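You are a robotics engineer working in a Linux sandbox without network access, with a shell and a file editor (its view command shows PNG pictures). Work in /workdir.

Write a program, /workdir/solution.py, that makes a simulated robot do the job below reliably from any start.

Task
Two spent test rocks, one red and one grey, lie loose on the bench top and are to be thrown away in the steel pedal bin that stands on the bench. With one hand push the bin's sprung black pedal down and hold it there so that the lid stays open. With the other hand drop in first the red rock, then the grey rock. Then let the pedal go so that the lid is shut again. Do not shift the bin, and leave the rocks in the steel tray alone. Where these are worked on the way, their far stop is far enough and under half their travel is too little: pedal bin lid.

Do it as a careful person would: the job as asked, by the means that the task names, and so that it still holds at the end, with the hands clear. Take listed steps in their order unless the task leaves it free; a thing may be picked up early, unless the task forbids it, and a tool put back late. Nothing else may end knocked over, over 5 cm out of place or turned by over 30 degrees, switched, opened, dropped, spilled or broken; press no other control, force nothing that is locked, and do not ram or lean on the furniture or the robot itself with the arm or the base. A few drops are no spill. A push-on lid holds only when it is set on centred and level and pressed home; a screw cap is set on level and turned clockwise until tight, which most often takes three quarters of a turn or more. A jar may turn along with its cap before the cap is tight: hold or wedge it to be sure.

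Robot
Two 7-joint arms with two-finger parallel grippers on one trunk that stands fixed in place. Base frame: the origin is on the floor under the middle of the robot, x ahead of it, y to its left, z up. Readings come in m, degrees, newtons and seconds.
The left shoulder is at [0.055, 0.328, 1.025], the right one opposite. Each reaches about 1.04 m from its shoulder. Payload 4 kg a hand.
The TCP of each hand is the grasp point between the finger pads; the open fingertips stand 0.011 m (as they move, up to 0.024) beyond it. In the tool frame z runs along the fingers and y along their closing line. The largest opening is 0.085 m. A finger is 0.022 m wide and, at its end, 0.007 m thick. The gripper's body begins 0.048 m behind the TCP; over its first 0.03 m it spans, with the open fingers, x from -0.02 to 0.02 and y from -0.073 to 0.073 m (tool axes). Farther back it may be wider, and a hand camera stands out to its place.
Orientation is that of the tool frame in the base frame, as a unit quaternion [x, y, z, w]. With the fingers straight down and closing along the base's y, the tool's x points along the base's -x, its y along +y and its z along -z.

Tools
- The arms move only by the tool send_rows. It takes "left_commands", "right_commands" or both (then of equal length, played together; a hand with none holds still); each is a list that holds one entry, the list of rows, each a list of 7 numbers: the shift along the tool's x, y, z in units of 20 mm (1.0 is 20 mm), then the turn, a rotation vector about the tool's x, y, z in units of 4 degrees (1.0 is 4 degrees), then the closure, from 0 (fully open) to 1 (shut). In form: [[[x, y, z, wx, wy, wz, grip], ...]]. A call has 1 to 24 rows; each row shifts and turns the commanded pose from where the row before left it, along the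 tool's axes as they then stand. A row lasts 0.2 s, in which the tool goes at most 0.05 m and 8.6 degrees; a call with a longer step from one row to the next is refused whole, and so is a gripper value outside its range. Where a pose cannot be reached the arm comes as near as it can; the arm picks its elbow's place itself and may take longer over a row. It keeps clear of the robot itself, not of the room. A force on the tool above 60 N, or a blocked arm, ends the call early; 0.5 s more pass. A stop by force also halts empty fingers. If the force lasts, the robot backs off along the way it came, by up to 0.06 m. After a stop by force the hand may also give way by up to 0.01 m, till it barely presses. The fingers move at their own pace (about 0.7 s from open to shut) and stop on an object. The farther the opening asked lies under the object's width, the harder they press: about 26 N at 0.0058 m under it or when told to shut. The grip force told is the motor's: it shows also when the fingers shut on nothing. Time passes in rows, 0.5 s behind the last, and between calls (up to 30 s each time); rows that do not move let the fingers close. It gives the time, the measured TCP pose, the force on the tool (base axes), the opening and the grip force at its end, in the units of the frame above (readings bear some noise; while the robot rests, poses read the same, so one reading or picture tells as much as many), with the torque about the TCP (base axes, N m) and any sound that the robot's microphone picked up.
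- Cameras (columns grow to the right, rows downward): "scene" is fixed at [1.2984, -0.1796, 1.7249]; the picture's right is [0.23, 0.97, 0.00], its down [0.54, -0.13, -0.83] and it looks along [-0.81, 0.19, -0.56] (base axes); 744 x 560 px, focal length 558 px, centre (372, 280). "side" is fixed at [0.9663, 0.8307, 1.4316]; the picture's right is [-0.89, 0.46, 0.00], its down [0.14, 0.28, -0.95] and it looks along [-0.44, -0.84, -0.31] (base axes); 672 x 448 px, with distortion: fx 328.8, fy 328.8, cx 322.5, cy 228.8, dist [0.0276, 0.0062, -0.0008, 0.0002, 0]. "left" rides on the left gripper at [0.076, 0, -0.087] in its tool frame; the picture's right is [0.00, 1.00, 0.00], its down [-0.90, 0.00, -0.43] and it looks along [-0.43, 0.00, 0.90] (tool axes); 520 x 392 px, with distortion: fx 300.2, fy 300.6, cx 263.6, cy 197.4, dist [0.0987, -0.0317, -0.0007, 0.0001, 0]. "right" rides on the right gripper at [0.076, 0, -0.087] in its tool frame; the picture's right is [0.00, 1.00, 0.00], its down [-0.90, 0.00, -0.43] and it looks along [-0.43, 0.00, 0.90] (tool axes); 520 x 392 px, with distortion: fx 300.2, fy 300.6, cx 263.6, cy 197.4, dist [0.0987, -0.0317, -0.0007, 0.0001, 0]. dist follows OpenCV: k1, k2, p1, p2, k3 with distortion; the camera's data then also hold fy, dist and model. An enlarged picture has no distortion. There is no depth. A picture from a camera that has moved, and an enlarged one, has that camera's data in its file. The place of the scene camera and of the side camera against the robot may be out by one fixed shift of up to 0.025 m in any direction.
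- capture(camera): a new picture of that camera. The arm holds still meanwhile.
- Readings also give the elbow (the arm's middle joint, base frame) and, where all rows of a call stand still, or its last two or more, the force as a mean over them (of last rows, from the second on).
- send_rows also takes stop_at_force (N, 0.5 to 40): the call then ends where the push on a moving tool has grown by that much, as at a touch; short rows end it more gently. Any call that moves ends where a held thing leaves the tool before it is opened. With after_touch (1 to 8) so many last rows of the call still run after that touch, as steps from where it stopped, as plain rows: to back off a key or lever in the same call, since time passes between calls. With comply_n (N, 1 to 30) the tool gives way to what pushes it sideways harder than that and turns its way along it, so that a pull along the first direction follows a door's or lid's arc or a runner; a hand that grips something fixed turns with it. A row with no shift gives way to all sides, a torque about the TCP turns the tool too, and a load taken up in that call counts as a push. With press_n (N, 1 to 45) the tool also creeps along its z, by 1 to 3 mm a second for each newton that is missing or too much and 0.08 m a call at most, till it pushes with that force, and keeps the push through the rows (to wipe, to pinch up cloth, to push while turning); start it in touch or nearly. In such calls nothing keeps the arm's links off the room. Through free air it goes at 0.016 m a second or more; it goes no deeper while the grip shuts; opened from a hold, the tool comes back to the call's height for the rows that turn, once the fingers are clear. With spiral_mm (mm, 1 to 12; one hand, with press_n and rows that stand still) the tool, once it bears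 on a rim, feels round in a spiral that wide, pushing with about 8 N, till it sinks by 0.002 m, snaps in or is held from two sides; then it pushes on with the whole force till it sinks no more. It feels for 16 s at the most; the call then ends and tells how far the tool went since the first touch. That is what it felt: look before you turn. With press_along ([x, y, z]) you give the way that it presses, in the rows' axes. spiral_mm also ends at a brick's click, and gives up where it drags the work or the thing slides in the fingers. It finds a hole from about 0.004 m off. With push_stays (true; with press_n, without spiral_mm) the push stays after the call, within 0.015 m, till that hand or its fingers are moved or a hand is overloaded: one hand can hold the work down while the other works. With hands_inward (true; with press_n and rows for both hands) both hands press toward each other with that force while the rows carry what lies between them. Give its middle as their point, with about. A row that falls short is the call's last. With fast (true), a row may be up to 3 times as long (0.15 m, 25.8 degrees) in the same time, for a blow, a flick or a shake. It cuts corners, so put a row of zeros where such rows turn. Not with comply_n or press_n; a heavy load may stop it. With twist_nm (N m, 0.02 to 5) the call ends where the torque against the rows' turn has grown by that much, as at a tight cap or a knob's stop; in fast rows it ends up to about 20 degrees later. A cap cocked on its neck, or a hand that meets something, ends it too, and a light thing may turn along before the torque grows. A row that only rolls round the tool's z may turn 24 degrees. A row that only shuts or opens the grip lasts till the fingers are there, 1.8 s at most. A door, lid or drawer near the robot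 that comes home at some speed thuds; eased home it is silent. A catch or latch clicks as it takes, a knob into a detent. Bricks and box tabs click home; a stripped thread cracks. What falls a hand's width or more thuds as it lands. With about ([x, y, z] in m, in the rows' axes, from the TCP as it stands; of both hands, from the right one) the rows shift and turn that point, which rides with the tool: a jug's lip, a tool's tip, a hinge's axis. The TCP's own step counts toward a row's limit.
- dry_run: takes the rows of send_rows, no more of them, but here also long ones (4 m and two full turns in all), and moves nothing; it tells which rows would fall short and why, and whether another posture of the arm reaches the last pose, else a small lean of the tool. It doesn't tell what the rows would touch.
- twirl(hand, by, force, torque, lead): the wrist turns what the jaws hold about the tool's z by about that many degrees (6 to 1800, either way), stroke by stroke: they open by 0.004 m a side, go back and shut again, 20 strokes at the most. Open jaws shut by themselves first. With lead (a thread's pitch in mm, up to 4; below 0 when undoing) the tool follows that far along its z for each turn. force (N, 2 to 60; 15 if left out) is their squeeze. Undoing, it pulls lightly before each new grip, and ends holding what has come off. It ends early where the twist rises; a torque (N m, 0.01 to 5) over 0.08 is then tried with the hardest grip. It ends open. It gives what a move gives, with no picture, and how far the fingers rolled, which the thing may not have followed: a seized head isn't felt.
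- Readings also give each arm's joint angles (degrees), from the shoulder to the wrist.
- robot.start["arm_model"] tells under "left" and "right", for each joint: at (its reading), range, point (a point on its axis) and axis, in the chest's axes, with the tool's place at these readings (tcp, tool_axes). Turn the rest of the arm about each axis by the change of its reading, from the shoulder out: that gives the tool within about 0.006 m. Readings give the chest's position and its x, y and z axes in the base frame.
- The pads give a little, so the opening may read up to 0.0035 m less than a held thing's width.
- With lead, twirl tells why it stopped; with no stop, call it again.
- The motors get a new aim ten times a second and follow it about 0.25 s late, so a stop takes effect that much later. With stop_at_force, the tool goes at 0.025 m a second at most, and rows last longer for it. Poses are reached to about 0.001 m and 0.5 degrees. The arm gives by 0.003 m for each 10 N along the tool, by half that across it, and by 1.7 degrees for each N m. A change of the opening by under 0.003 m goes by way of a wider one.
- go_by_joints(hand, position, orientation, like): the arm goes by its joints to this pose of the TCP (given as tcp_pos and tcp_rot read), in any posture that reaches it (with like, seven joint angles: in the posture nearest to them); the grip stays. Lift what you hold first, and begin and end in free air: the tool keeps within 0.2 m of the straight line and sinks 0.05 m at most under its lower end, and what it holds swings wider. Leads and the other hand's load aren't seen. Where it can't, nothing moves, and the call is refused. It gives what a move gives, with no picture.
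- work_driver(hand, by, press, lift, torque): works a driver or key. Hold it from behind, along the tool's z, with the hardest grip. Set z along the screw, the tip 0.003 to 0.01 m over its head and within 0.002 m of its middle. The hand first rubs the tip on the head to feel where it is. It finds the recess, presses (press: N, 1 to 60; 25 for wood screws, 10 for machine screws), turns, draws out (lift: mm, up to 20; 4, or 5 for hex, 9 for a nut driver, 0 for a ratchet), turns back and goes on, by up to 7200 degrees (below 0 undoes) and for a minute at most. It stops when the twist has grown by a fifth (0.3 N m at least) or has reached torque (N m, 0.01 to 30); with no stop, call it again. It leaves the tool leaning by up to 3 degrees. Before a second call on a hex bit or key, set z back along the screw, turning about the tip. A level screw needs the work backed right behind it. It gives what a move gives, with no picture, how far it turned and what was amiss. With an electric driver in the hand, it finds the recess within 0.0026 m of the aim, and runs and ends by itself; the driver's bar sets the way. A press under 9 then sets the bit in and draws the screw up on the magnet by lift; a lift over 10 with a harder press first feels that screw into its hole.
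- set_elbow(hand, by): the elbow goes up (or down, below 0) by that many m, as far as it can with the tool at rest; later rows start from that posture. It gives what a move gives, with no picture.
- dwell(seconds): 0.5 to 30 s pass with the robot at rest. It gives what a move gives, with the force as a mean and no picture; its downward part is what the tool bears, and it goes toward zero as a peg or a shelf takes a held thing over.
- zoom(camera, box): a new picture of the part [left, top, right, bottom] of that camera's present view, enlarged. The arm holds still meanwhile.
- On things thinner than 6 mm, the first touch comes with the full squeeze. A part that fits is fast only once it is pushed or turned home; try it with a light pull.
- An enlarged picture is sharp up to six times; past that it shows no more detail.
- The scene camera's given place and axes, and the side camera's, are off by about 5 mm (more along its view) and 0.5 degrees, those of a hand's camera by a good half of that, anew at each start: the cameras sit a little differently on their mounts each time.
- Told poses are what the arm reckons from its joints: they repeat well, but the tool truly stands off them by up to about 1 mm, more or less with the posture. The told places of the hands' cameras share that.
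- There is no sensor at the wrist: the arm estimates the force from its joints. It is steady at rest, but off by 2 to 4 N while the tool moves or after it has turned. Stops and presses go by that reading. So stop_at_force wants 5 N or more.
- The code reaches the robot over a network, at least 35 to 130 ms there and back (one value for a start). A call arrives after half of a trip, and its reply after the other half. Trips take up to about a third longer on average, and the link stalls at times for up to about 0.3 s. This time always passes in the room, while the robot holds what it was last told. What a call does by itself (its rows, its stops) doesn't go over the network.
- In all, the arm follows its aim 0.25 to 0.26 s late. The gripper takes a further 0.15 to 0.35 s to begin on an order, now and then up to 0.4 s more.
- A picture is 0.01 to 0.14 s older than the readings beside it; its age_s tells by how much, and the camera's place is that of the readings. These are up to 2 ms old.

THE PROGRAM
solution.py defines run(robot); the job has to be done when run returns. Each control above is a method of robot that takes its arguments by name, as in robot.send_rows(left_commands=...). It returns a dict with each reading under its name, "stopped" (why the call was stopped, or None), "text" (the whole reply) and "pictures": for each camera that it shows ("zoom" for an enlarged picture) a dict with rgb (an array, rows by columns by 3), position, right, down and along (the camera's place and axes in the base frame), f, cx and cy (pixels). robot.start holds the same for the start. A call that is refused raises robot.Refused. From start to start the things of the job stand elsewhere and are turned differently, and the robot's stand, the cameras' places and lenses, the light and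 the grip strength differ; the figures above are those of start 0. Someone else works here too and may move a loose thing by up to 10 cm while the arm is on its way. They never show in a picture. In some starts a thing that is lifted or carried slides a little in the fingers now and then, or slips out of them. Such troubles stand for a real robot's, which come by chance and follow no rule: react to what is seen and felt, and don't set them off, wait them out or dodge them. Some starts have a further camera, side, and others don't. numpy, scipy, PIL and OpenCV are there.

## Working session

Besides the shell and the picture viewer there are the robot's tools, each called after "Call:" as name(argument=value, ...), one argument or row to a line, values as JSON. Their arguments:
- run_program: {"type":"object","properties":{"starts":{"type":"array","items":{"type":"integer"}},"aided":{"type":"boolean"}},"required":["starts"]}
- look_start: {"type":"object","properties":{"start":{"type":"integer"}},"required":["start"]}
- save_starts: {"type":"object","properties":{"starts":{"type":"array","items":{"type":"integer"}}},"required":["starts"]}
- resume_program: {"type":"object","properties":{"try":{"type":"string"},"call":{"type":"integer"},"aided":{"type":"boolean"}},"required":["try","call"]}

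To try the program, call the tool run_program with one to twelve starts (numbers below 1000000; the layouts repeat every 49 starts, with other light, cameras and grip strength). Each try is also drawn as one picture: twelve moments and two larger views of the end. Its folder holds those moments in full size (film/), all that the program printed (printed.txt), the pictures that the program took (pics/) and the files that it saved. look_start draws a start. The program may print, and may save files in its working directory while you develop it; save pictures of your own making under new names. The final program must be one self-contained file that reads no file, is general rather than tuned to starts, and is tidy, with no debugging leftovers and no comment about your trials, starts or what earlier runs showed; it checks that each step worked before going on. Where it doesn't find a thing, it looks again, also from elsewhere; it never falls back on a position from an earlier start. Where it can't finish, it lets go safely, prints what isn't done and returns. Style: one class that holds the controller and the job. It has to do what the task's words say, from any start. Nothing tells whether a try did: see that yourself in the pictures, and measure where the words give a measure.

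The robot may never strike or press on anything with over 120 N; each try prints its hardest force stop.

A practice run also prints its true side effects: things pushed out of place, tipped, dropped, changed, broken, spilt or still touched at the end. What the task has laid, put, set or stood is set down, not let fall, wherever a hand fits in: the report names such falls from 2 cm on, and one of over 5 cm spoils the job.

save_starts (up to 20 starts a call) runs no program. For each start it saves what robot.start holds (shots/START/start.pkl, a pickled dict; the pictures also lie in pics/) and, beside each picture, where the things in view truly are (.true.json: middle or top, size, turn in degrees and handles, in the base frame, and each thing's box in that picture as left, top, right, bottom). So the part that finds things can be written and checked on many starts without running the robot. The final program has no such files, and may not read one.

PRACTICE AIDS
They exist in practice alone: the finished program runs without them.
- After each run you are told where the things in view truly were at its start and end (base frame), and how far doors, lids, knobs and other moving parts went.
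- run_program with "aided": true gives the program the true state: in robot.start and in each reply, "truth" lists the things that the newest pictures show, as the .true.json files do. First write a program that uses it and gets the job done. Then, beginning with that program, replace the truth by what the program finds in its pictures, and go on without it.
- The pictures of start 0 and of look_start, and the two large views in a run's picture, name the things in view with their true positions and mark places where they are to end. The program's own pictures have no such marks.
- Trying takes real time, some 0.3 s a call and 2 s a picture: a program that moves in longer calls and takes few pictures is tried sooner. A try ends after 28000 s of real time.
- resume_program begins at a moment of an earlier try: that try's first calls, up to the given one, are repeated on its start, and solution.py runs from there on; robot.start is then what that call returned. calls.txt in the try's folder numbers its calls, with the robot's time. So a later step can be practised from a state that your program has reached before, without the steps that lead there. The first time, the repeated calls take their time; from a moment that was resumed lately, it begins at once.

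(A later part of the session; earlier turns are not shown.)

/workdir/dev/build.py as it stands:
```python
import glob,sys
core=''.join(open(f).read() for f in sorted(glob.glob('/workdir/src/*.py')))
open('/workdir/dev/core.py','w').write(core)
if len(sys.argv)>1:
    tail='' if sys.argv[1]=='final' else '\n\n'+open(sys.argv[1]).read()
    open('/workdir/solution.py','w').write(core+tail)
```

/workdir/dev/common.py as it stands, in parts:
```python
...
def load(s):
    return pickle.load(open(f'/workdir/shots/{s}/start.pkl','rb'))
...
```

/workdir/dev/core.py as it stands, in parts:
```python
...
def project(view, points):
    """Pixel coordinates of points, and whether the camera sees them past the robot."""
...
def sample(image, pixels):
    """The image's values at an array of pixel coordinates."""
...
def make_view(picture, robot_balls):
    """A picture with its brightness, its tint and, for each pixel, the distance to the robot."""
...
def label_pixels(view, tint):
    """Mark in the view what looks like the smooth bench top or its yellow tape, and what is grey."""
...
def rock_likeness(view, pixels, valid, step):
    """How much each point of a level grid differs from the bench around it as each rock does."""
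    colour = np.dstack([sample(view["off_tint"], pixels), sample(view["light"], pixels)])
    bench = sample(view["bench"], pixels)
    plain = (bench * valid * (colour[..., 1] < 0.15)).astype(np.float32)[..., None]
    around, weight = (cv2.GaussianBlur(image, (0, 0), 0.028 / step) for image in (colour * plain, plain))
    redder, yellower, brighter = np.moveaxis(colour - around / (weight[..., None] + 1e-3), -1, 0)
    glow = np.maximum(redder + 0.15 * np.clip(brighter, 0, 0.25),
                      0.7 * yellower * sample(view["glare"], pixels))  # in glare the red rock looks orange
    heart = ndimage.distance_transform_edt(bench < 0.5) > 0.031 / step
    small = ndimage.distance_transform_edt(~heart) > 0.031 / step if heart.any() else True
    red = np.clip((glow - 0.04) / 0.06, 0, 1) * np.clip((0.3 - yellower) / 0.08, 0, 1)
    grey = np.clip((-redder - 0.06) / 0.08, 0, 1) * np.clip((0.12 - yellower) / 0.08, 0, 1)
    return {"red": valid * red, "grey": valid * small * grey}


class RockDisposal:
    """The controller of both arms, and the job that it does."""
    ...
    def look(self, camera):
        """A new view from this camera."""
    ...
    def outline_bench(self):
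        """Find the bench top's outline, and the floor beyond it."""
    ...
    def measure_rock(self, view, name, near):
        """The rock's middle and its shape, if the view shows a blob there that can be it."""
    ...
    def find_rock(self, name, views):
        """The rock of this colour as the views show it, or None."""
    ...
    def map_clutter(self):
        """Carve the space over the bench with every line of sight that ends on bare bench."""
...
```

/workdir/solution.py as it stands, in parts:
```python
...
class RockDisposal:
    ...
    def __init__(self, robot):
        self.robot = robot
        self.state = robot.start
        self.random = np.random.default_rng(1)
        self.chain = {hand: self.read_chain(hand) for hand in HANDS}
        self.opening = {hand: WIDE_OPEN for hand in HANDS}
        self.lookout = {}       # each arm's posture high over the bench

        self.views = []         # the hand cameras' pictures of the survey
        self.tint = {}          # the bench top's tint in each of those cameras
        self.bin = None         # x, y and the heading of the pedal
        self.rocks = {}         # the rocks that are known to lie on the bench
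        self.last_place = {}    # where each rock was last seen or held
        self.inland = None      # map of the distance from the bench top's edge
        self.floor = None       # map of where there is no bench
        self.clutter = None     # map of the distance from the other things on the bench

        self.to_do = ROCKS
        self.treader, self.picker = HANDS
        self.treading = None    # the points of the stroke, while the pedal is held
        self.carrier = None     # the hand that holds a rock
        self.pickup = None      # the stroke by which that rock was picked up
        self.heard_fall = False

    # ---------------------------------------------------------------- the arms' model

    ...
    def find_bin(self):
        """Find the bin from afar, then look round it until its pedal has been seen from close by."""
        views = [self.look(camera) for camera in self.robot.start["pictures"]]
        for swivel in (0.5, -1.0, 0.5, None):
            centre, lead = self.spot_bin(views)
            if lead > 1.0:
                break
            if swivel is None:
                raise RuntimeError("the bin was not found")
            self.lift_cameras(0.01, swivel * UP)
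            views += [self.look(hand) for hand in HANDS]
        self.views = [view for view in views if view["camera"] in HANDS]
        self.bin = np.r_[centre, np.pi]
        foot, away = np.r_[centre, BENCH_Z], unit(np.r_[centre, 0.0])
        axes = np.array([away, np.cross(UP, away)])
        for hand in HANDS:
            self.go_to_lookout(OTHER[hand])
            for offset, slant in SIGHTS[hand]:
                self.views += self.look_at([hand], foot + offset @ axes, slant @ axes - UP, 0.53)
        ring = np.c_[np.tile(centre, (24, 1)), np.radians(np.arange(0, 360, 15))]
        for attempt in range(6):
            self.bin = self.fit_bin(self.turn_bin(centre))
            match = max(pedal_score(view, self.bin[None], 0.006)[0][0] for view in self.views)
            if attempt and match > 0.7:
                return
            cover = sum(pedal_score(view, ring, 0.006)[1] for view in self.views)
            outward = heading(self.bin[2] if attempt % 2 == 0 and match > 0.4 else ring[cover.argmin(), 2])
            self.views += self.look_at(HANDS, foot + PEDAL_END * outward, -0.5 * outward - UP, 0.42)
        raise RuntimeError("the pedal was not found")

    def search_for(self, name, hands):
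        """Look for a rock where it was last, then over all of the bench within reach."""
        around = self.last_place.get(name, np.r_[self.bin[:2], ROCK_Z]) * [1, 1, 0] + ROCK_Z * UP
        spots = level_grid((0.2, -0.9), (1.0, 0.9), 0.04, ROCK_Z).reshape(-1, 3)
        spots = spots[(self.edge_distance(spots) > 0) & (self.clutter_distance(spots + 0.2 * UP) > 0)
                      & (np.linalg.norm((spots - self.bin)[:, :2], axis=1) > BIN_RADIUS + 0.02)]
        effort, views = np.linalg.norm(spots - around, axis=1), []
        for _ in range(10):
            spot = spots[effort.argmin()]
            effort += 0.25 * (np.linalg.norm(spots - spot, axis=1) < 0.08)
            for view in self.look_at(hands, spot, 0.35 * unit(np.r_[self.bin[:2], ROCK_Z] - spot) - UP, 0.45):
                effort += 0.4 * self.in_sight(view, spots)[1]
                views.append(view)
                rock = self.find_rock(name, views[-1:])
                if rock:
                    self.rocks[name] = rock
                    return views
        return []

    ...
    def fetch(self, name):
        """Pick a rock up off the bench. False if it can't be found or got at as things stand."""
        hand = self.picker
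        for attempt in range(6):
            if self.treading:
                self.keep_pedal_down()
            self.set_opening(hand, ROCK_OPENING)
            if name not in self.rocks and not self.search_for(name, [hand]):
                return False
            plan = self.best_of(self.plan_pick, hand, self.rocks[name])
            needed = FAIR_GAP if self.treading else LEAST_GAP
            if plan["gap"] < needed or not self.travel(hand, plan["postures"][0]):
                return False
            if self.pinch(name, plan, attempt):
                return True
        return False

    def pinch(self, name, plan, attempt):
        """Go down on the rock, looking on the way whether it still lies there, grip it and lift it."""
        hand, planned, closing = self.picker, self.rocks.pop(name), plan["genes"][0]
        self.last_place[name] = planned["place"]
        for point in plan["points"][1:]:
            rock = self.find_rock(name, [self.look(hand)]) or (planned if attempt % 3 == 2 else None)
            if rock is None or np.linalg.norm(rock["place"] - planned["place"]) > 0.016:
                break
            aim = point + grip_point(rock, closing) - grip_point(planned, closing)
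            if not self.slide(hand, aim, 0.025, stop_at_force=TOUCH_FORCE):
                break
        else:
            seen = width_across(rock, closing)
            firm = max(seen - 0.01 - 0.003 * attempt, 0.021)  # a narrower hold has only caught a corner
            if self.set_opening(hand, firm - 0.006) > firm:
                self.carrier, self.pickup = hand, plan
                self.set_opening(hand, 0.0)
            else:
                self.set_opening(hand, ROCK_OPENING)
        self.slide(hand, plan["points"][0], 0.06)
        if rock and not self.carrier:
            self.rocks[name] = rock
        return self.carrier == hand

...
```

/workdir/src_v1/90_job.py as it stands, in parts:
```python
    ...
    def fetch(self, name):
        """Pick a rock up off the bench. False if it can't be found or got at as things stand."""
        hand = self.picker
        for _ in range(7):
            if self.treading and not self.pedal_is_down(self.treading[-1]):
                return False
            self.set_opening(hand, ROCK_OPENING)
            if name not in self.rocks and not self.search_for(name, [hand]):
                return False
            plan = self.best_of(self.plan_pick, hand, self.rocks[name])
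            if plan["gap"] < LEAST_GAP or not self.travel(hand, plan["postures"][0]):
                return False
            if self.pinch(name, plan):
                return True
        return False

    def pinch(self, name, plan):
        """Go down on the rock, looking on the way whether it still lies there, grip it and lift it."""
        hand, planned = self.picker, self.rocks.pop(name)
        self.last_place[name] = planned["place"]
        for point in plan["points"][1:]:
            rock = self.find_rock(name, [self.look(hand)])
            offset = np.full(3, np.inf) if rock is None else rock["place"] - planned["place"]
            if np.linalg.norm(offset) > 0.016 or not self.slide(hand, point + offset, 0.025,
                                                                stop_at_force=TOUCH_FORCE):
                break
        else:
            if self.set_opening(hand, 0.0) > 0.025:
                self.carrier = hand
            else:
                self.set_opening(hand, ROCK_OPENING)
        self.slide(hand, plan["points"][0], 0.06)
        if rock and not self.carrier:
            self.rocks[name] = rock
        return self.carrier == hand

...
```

View /workdir/dev/b.png

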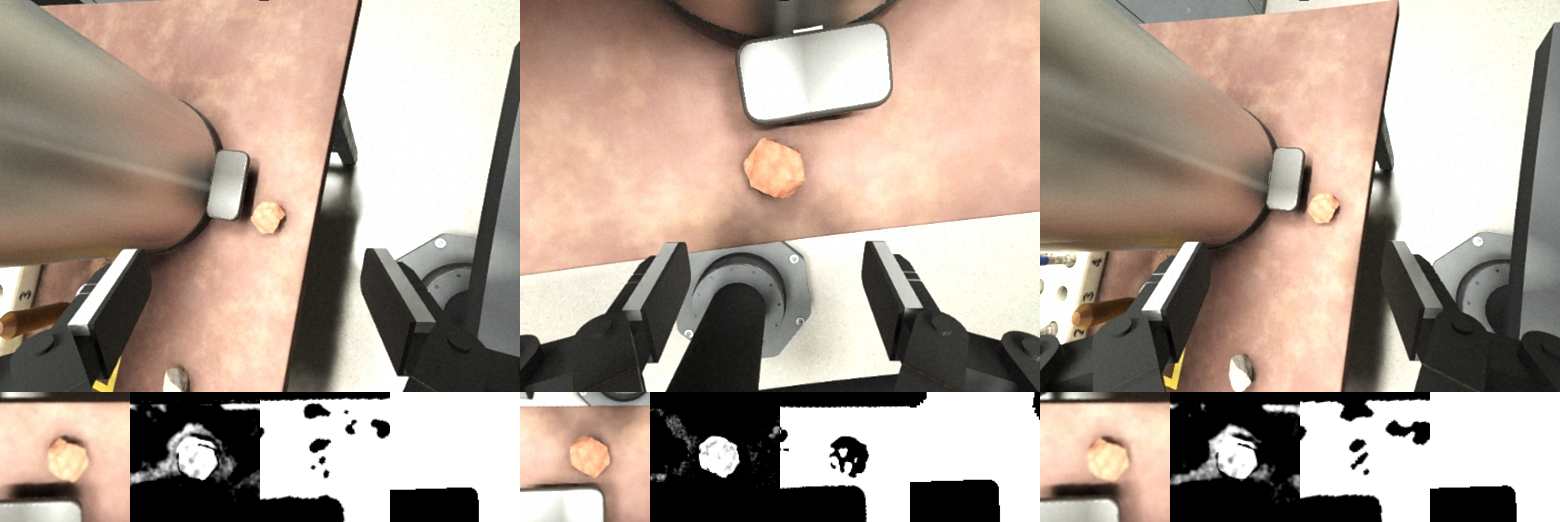

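```bash
cd /workdir && export OMP_NUM_THREADS=1 OPENBLAS_NUM_THREADS=1 && cp dev/core.py dev/core_mid.py && python3 - <<'EOF'
def sub(path, old, new):
    s=open(path).read(); assert s.count(old)==1,(path,old,s.count(old)); open(path,'w').write(s.replace(old,new))
sub('src/10_pictures.py','''    colour = np.dstack([sample(view["off_tint"], pixels), sample(view["light"], pixels)])
''','''    colour = np.dstack([sample(view[layer], pixels) for layer in ("off_tint", "light", "glare")])
''')
sub('src/10_pictures.py','''    redder, yellower, brighter = np.moveaxis(colour - around / (weight[..., None] + 1e-3), -1, 0)
    glow = np.maximum(redder + 0.15 * np.clip(brighter, 0, 0.25),
                      0.7 * yellower * sample(view["glare"], pixels))  # in glare the red rock looks orange
''','''    around /= weight[..., None] + 1e-3
    redder, yellower, brighter, _ = np.moveaxis(colour - around, -1, 0)
    glare = np.minimum(colour[..., 3] + 1.5 * around[..., 3], 1)  # in glare the red rock looks orange
    glow = (1 - glare) * (redder + 0.15 * np.clip(brighter, 0, 0.25)) + glare * 0.7 * yellower
''')
EOF
python3 dev/build.py; cd dev; cat > clipt.py <<'EOF'
import sys,pickle,importlib,numpy as np,cv2
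from common import load
O=pickle.load(open('clip%s.pkl'%sys.argv[1],'rb'));st=load(0)
class R: start=st
res={}
for m in('core_old','core_mid','core'):
    C=importlib.import_module(m);J=C.RockDisposal(R)
    for i,o in enumerate(O):
        ref=None
        for target in(0,270,300,330):
            if target and (o['rock'][0]<150 or o['rock'][0]>240 or (i%3 and not o['close'])): continue
            p=dict(o['view'])
            if target: p['rgb']=np.clip(p['rgb']*(target/o['rock'][0]),0,254).astype(np.uint8)
            v=C.make_view(p,np.array([[9,9,9,.01]]));v['robot']=cv2.resize(o['robot'].astype(np.float32),v['light'].shape[::-1],interpolation=0)
            J.bin=o['bin'];t=o['tint']
            if target:
                v0=C.make_view(dict(o['view']),np.array([[9,9,9,.01]]));b=o['bench'].max();t=t*(460-b)/(460-min(254,b*target/o['rock'][0]))
            C.label_pixels(v,t);r=J.measure_rock(v,'red',o['P'])
            if not target: ref=r
            res[m,target,o['d'],o['n']]=(r is not None,None if r is None or ref is None else (np.linalg.norm(r['place']-ref['place']),np.abs(r['widths']-ref['widths']).max()),o['rock'][0])
pickle.dump(res,open('clipr%s.pkl'%sys.argv[1],'wb'))
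EOF
(timeout 570 python3 clipt.py 0 & timeout 570 python3 clipt.py 1; wait); python3 - <<'EOF'
import pickle,numpy as np
X={**pickle.load(open('clipr0.pkl','rb')),**pickle.load(open('clipr1.pkl','rb'))}
for t in(0,270,300,330):
  for m in('core_old','core_mid','core'):
    Y=[v for k,v in X.items() if k[:2]==(m,t)];E=np.array([y[1] for y in Y if y[1]]).reshape(-1,2)
    print(t,m,sum(y[0] for y in Y),'/',len(Y),'real clipped',sum(y[0] for y in Y if y[2]>245),'/',sum(y[2]>245 for y in Y),'err mm',(1000*np.percentile(E,[50,95],axis=0)).round(1).tolist() if len(E) else '')
EOF
```

```text
0 core_old 717 / 728 real clipped 9 / 17 err mm [[0.0, 0.0], [0.0, 0.0]]
0 core_mid 723 / 728 real clipped 15 / 17 err mm [[0.0, 0.0], [0.0, 0.0]]
0 core 725 / 728 real clipped 17 / 17 err mm [[0.0, 0.0], [0.0, 0.0]]
270 core_old 154 / 205 real clipped 0 / 0 err mm [[0.9, 1.5], [8.0, 16.9]]
270 core_mid 186 / 205 real clipped 0 / 0 err mm [[0.5, 1.2], [2.3, 4.9]]
270 core 190 / 205 real clipped 0 / 0 err mm [[0.6, 1.2], [2.8, 5.6]]
300 core_old 30 / 205 real clipped 0 / 0 err mm [[1.7, 4.4], [14.2, 30.8]]
300 core_mid 185 / 205 real clipped 0 / 0 err mm [[0.8, 2.5], [4.6, 12.2]]
300 core 189 / 205 real clipped 0 / 0 err mm [[0.7, 3.0], [4.7, 10.8]]
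330 core_old 7 / 205 real clipped 0 / 0 err mm [[12.6, 24.8], [14.6, 27.7]]
330 core_mid 158 / 205 real clipped 0 / 0 err mm [[1.4, 4.2], [5.9, 15.6]]
330 core 182 / 205 real clipped 0 / 0 err mm [[1.0, 4.6], [5.1, 12.9]]
```

```bash
cd /workdir/dev && export OMP_NUM_THREADS=1 OPENBLAS_NUM_THREADS=1 && cat > regr.py <<'EOF'
import sys,pickle,re,glob,os,numpy as np,core,core_old
class R:
    def __init__(s,st): s.start=st
D=sorted(glob.glob('../runs/02[58]_*')+glob.glob('../runs/03[4789]_*')+['../runs/013_start38','../runs/011_start19'])
n=0
for d in D[int(sys.argv[1])::2]:
    L=open(d+'/log.txt').read().split(' survey  ->')[0];n0=len(re.findall(r'look \w+ #',L));b=np.array(eval(re.findall(r'fit_bin  -> (\[.*\])',L)[-1]))
    st,raw=pickle.load(open(d+'/views.pkl','rb'))[:2];out=[]
    for C in(core_old,core):
        J=C.RockDisposal(R(st))
        for cam,p,J.state in raw[:n0]:
            if cam in C.HANDS: J.robot.capture=lambda camera,p=p:{"pictures":{camera:p}};J.views.append(J.look(cam))
        J.bin=b;J.outline_bench();J.rocks={k:r for k in C.ROCKS if (r:=J.find_rock(k,J.views))};J.map_clutter();out.append(J)
    A,B=out;n+=1
    dr=[np.linalg.norm(A.rocks[k]['place']-B.rocks[k]['place']) if k in A.rocks and k in B.rocks else 9 for k in core.ROCKS]
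    lost=((A.clutter<0)&(B.clutter>.012))[20:105].sum();new=((B.clutter<0)&(A.clutter>.012))[20:105].sum()
    if max(dr)>.002 or lost+new>20: print(d[8:],np.round(dr,4),list(A.rocks),list(B.rocks),'clutter lost',lost,'new',new,flush=True)
print(n,'done')
EOF
(timeout 570 python3 regr.py 0 & timeout 570 python3 regr.py 1; wait)
```

```text
034_start5902 [0. 0.] ['red', 'grey'] ['red', 'grey'] clutter lost 272 new 0
038_start279905 [0.0029 0.    ] ['red', 'grey'] ['red', 'grey'] clutter lost 0 new 0
038_start341203 [0. 0.] ['red', 'grey'] ['red', 'grey'] clutter lost 663 new 0
039_start499334 [0.0027 0.    ] ['red', 'grey'] ['red', 'grey'] clutter lost 0 new 0
34 done
34 done
```

```bash
cd /workdir/dev && export OMP_NUM_THREADS=1 OPENBLAS_NUM_THREADS=1 && cat > regv.py <<'EOF'
import sys,pickle,re,glob,os,numpy as np,core,core_old,cv2
class R:
    def __init__(s,st): s.start=st
rows=[]
for d in sys.argv[1:]:
    L=open(d+'/log.txt').read().split(' survey  ->')[0];n0=len(re.findall(r'look \w+ #',L));b=np.array(eval(re.findall(r'fit_bin  -> (\[.*\])',L)[-1]))
    st,raw=pickle.load(open(d+'/views.pkl','rb'))[:2];out=[]
    for C in(core_old,core):
        J=C.RockDisposal(R(st))
        for cam,p,J.state in raw[:n0]:
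            if cam in C.HANDS: J.robot.capture=lambda camera,p=p:{"pictures":{camera:p}};J.views.append(J.look(cam))
        J.bin=b;J.outline_bench();J.rocks={k:r for k in C.ROCKS if (r:=J.find_rock(k,J.views))};J.map_clutter();out.append(J)
    A,B=out;m=(A.clutter<0)&(B.clutter>.012);m[:20]=m[105:]=False
    P=np.argwhere(m)*core.CELL+core.MAP_ORIGIN;print(d,P.min(0),P.max(0))
    P[:,2]=core.BENCH_Z;P=np.unique(P,axis=0)
    V=sorted(B.views,key=lambda v:-core.project(v,P)[1].sum())[:2];ims=[]
    for v in V:
        px,s=core.project(v,P);im=v['rgb'][:,:,::-1].copy()
        for p in px[s]: cv2.circle(im,tuple(int(x) for x in p),1,(255,0,0),-1)
        ims.append(cv2.resize(im,(390,294)))
    rows+=ims
cv2.imwrite('b.png',np.hstack(rows))
EOF
python3 regv.py ../runs/034_start5902 ../runs/038_start341203
```

```text
../runs/034_start5902 [0.51  0.74  0.775] [0.54  0.77  0.935]
../runs/038_start341203 [ 0.98  -0.34   0.775] [ 1.04  -0.19   0.935]
```

View /workdir/dev/b.png

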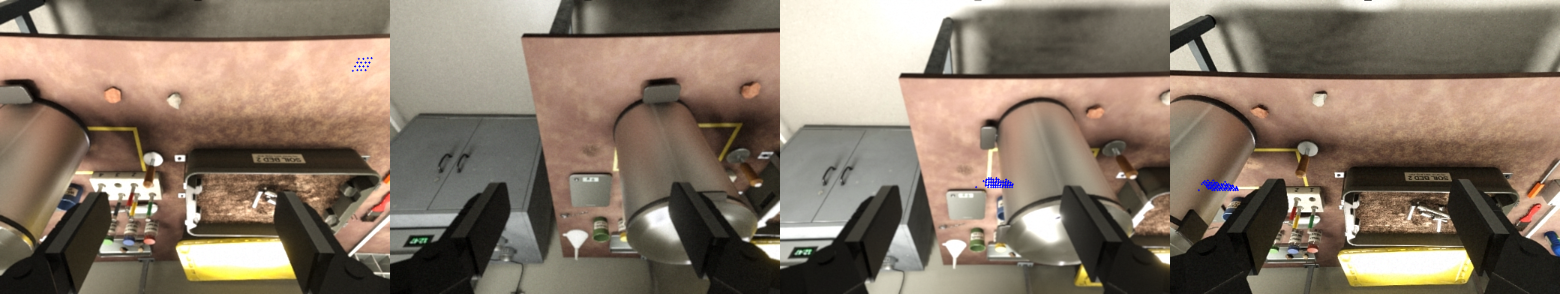

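```bash
cd /workdir && python3 - <<'EOF'
import glob
def sub(old, new):
    F=[f for f in glob.glob('src/*.py') if old in open(f).read()];assert len(F)==1,(old,F)
    s=open(F[0]).read(); assert s.count(old)==1,(old,s.count(old)); open(F[0],'w').write(s.replace(old,new))
sub('''        self.heard_fall = False

    # ---''','''        self.misses = 0         # pinches in a row that came to nothing
        self.heard_fall = False

    # ---''')
sub('''        for attempt in range(6):
            if self.treading:''','''        for _ in range(6):
            if self.treading:''')
sub('self.pinch(name, plan, attempt)','self.pinch(name, plan)')
sub('def pinch(self, name, plan, attempt)','def pinch(self, name, plan)')
sub('(planned if attempt % 3 == 2 else None)','(planned if self.misses % 3 == 2 else None)')
sub('''            firm = max(seen - 0.01 - 0.003 * attempt, 0.021)  # a narrower hold has only caught a corner''',
    '''            firm = max(seen - 0.01 - 0.003 * self.misses, 0.021)  # a narrower hold has only caught a corner''')
sub('''            self.rocks[name] = rock
        return self.carrier == hand''','''            self.rocks[name] = rock
        self.misses = 0 if self.carrier else self.misses + 1
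        return self.carrier == hand''')
EOF
python3 dev/build.py final && awk 'length>110{print FILENAME": "FNR}' solution.py; grep -n "attempt" solution.py; python3 dev/build.py dev/tail_log.py; cp -r src src_v7; python3 -c "
import numpy as np
r=np.random.default_rng(8)
print([int(l+49*r.integers(200,20000)) for l in [24,1,3,4,5,9,14,22,27,31,34]])"
```

```text
1070:        for attempt in range(6):
1073:            if attempt and match > 0.7:
1076:            outward = heading(self.bin[2] if attempt % 2 == 0 and match > 0.4 else ring[cover.argmin(), 2])
1363:        raise RuntimeError(f"the {name} rock did not go in after several attempts")
[707927, 327027, 237310, 967656, 180570, 318999, 633290, 774859, 630461, 853758, 56678]
```

```bash
cd /workdir && ls && ls src dev && wc -l src/*.py solution.py && cat dev/build.py
```

```text
dev
log.txt
pics
runs
shots
solution.py
src
src_v1
src_v2
src_v3
src_v4
src_v5
src_v6
src_v7
start0
dev:
35.png
84.png
a.png
anom.py
b.png
b0.txt
b1.txt
bench.py
bias.py
bias0.pkl
bias1.pkl
binc.py
build.py
c0.txt
c1.txt
cache
camvar.py
chk.py
clip0.pkl
clip1.pkl
clipr0.pkl
clipr1.pkl
clipset.py
clipt.py
closet.py
common.py
core.py
core_mid.py
core_old.py
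drop19.py
f1.txt
f2.txt
face.py
feas.py
final_candidate.py
fp.py
geo.py
grid.py
hard.py
hmap.py
kin.py
lids.py
lids0.pkl
lids1.pkl
lidv.py
like2.py
likes.py
m1.png
m2.png
m3.png
mapt.py
maskv.py
miss.py
mont.py
new.txt
o1.txt
o2.txt
old.txt
opt35.py
opt35_left.pkl
opt35_right.pkl
order.py
ov.py
pedv.py
probe_last.py
pv.py
redv.py
refused.py
regr.py
regv.py
rockt.py
rv.py
scat.py
showviews.py
summ.py
sumrun.py
surveys.py
t35.py
t35b.py
t35c.py
t37.py
tail_fault.py
tail_force.py
tail_like.py
tail_log.py
tail_probe.py
tail_steady.py
tail_survey.py
tintv.py
true35.py
wid.py

src:
00_head.py
10_pictures.py
20_arm.py
30_plan.py
35_route.py
40_move.py
50_see.py
90_job.py
   200 src/00_head.py
   179 src/10_pictures.py
   142 src/20_arm.py
   130 src/30_plan.py
   114 src/35_route.py
    89 src/40_move.py
   257 src/50_see.py
   301 src/90_job.py
  1467 solution.py
  2879 total
import glob,sys
core=''.join(open(f).read() for f in sorted(glob.glob('/workdir/src/*.py')))
open('/workdir/dev/core.py','w').write(core)
if len(sys.argv)>1:
    tail='' if sys.argv[1]=='final' else '\n\n'+open(sys.argv[1]).read()
    open('/workdir/solution.py','w').write(core+tail)
```

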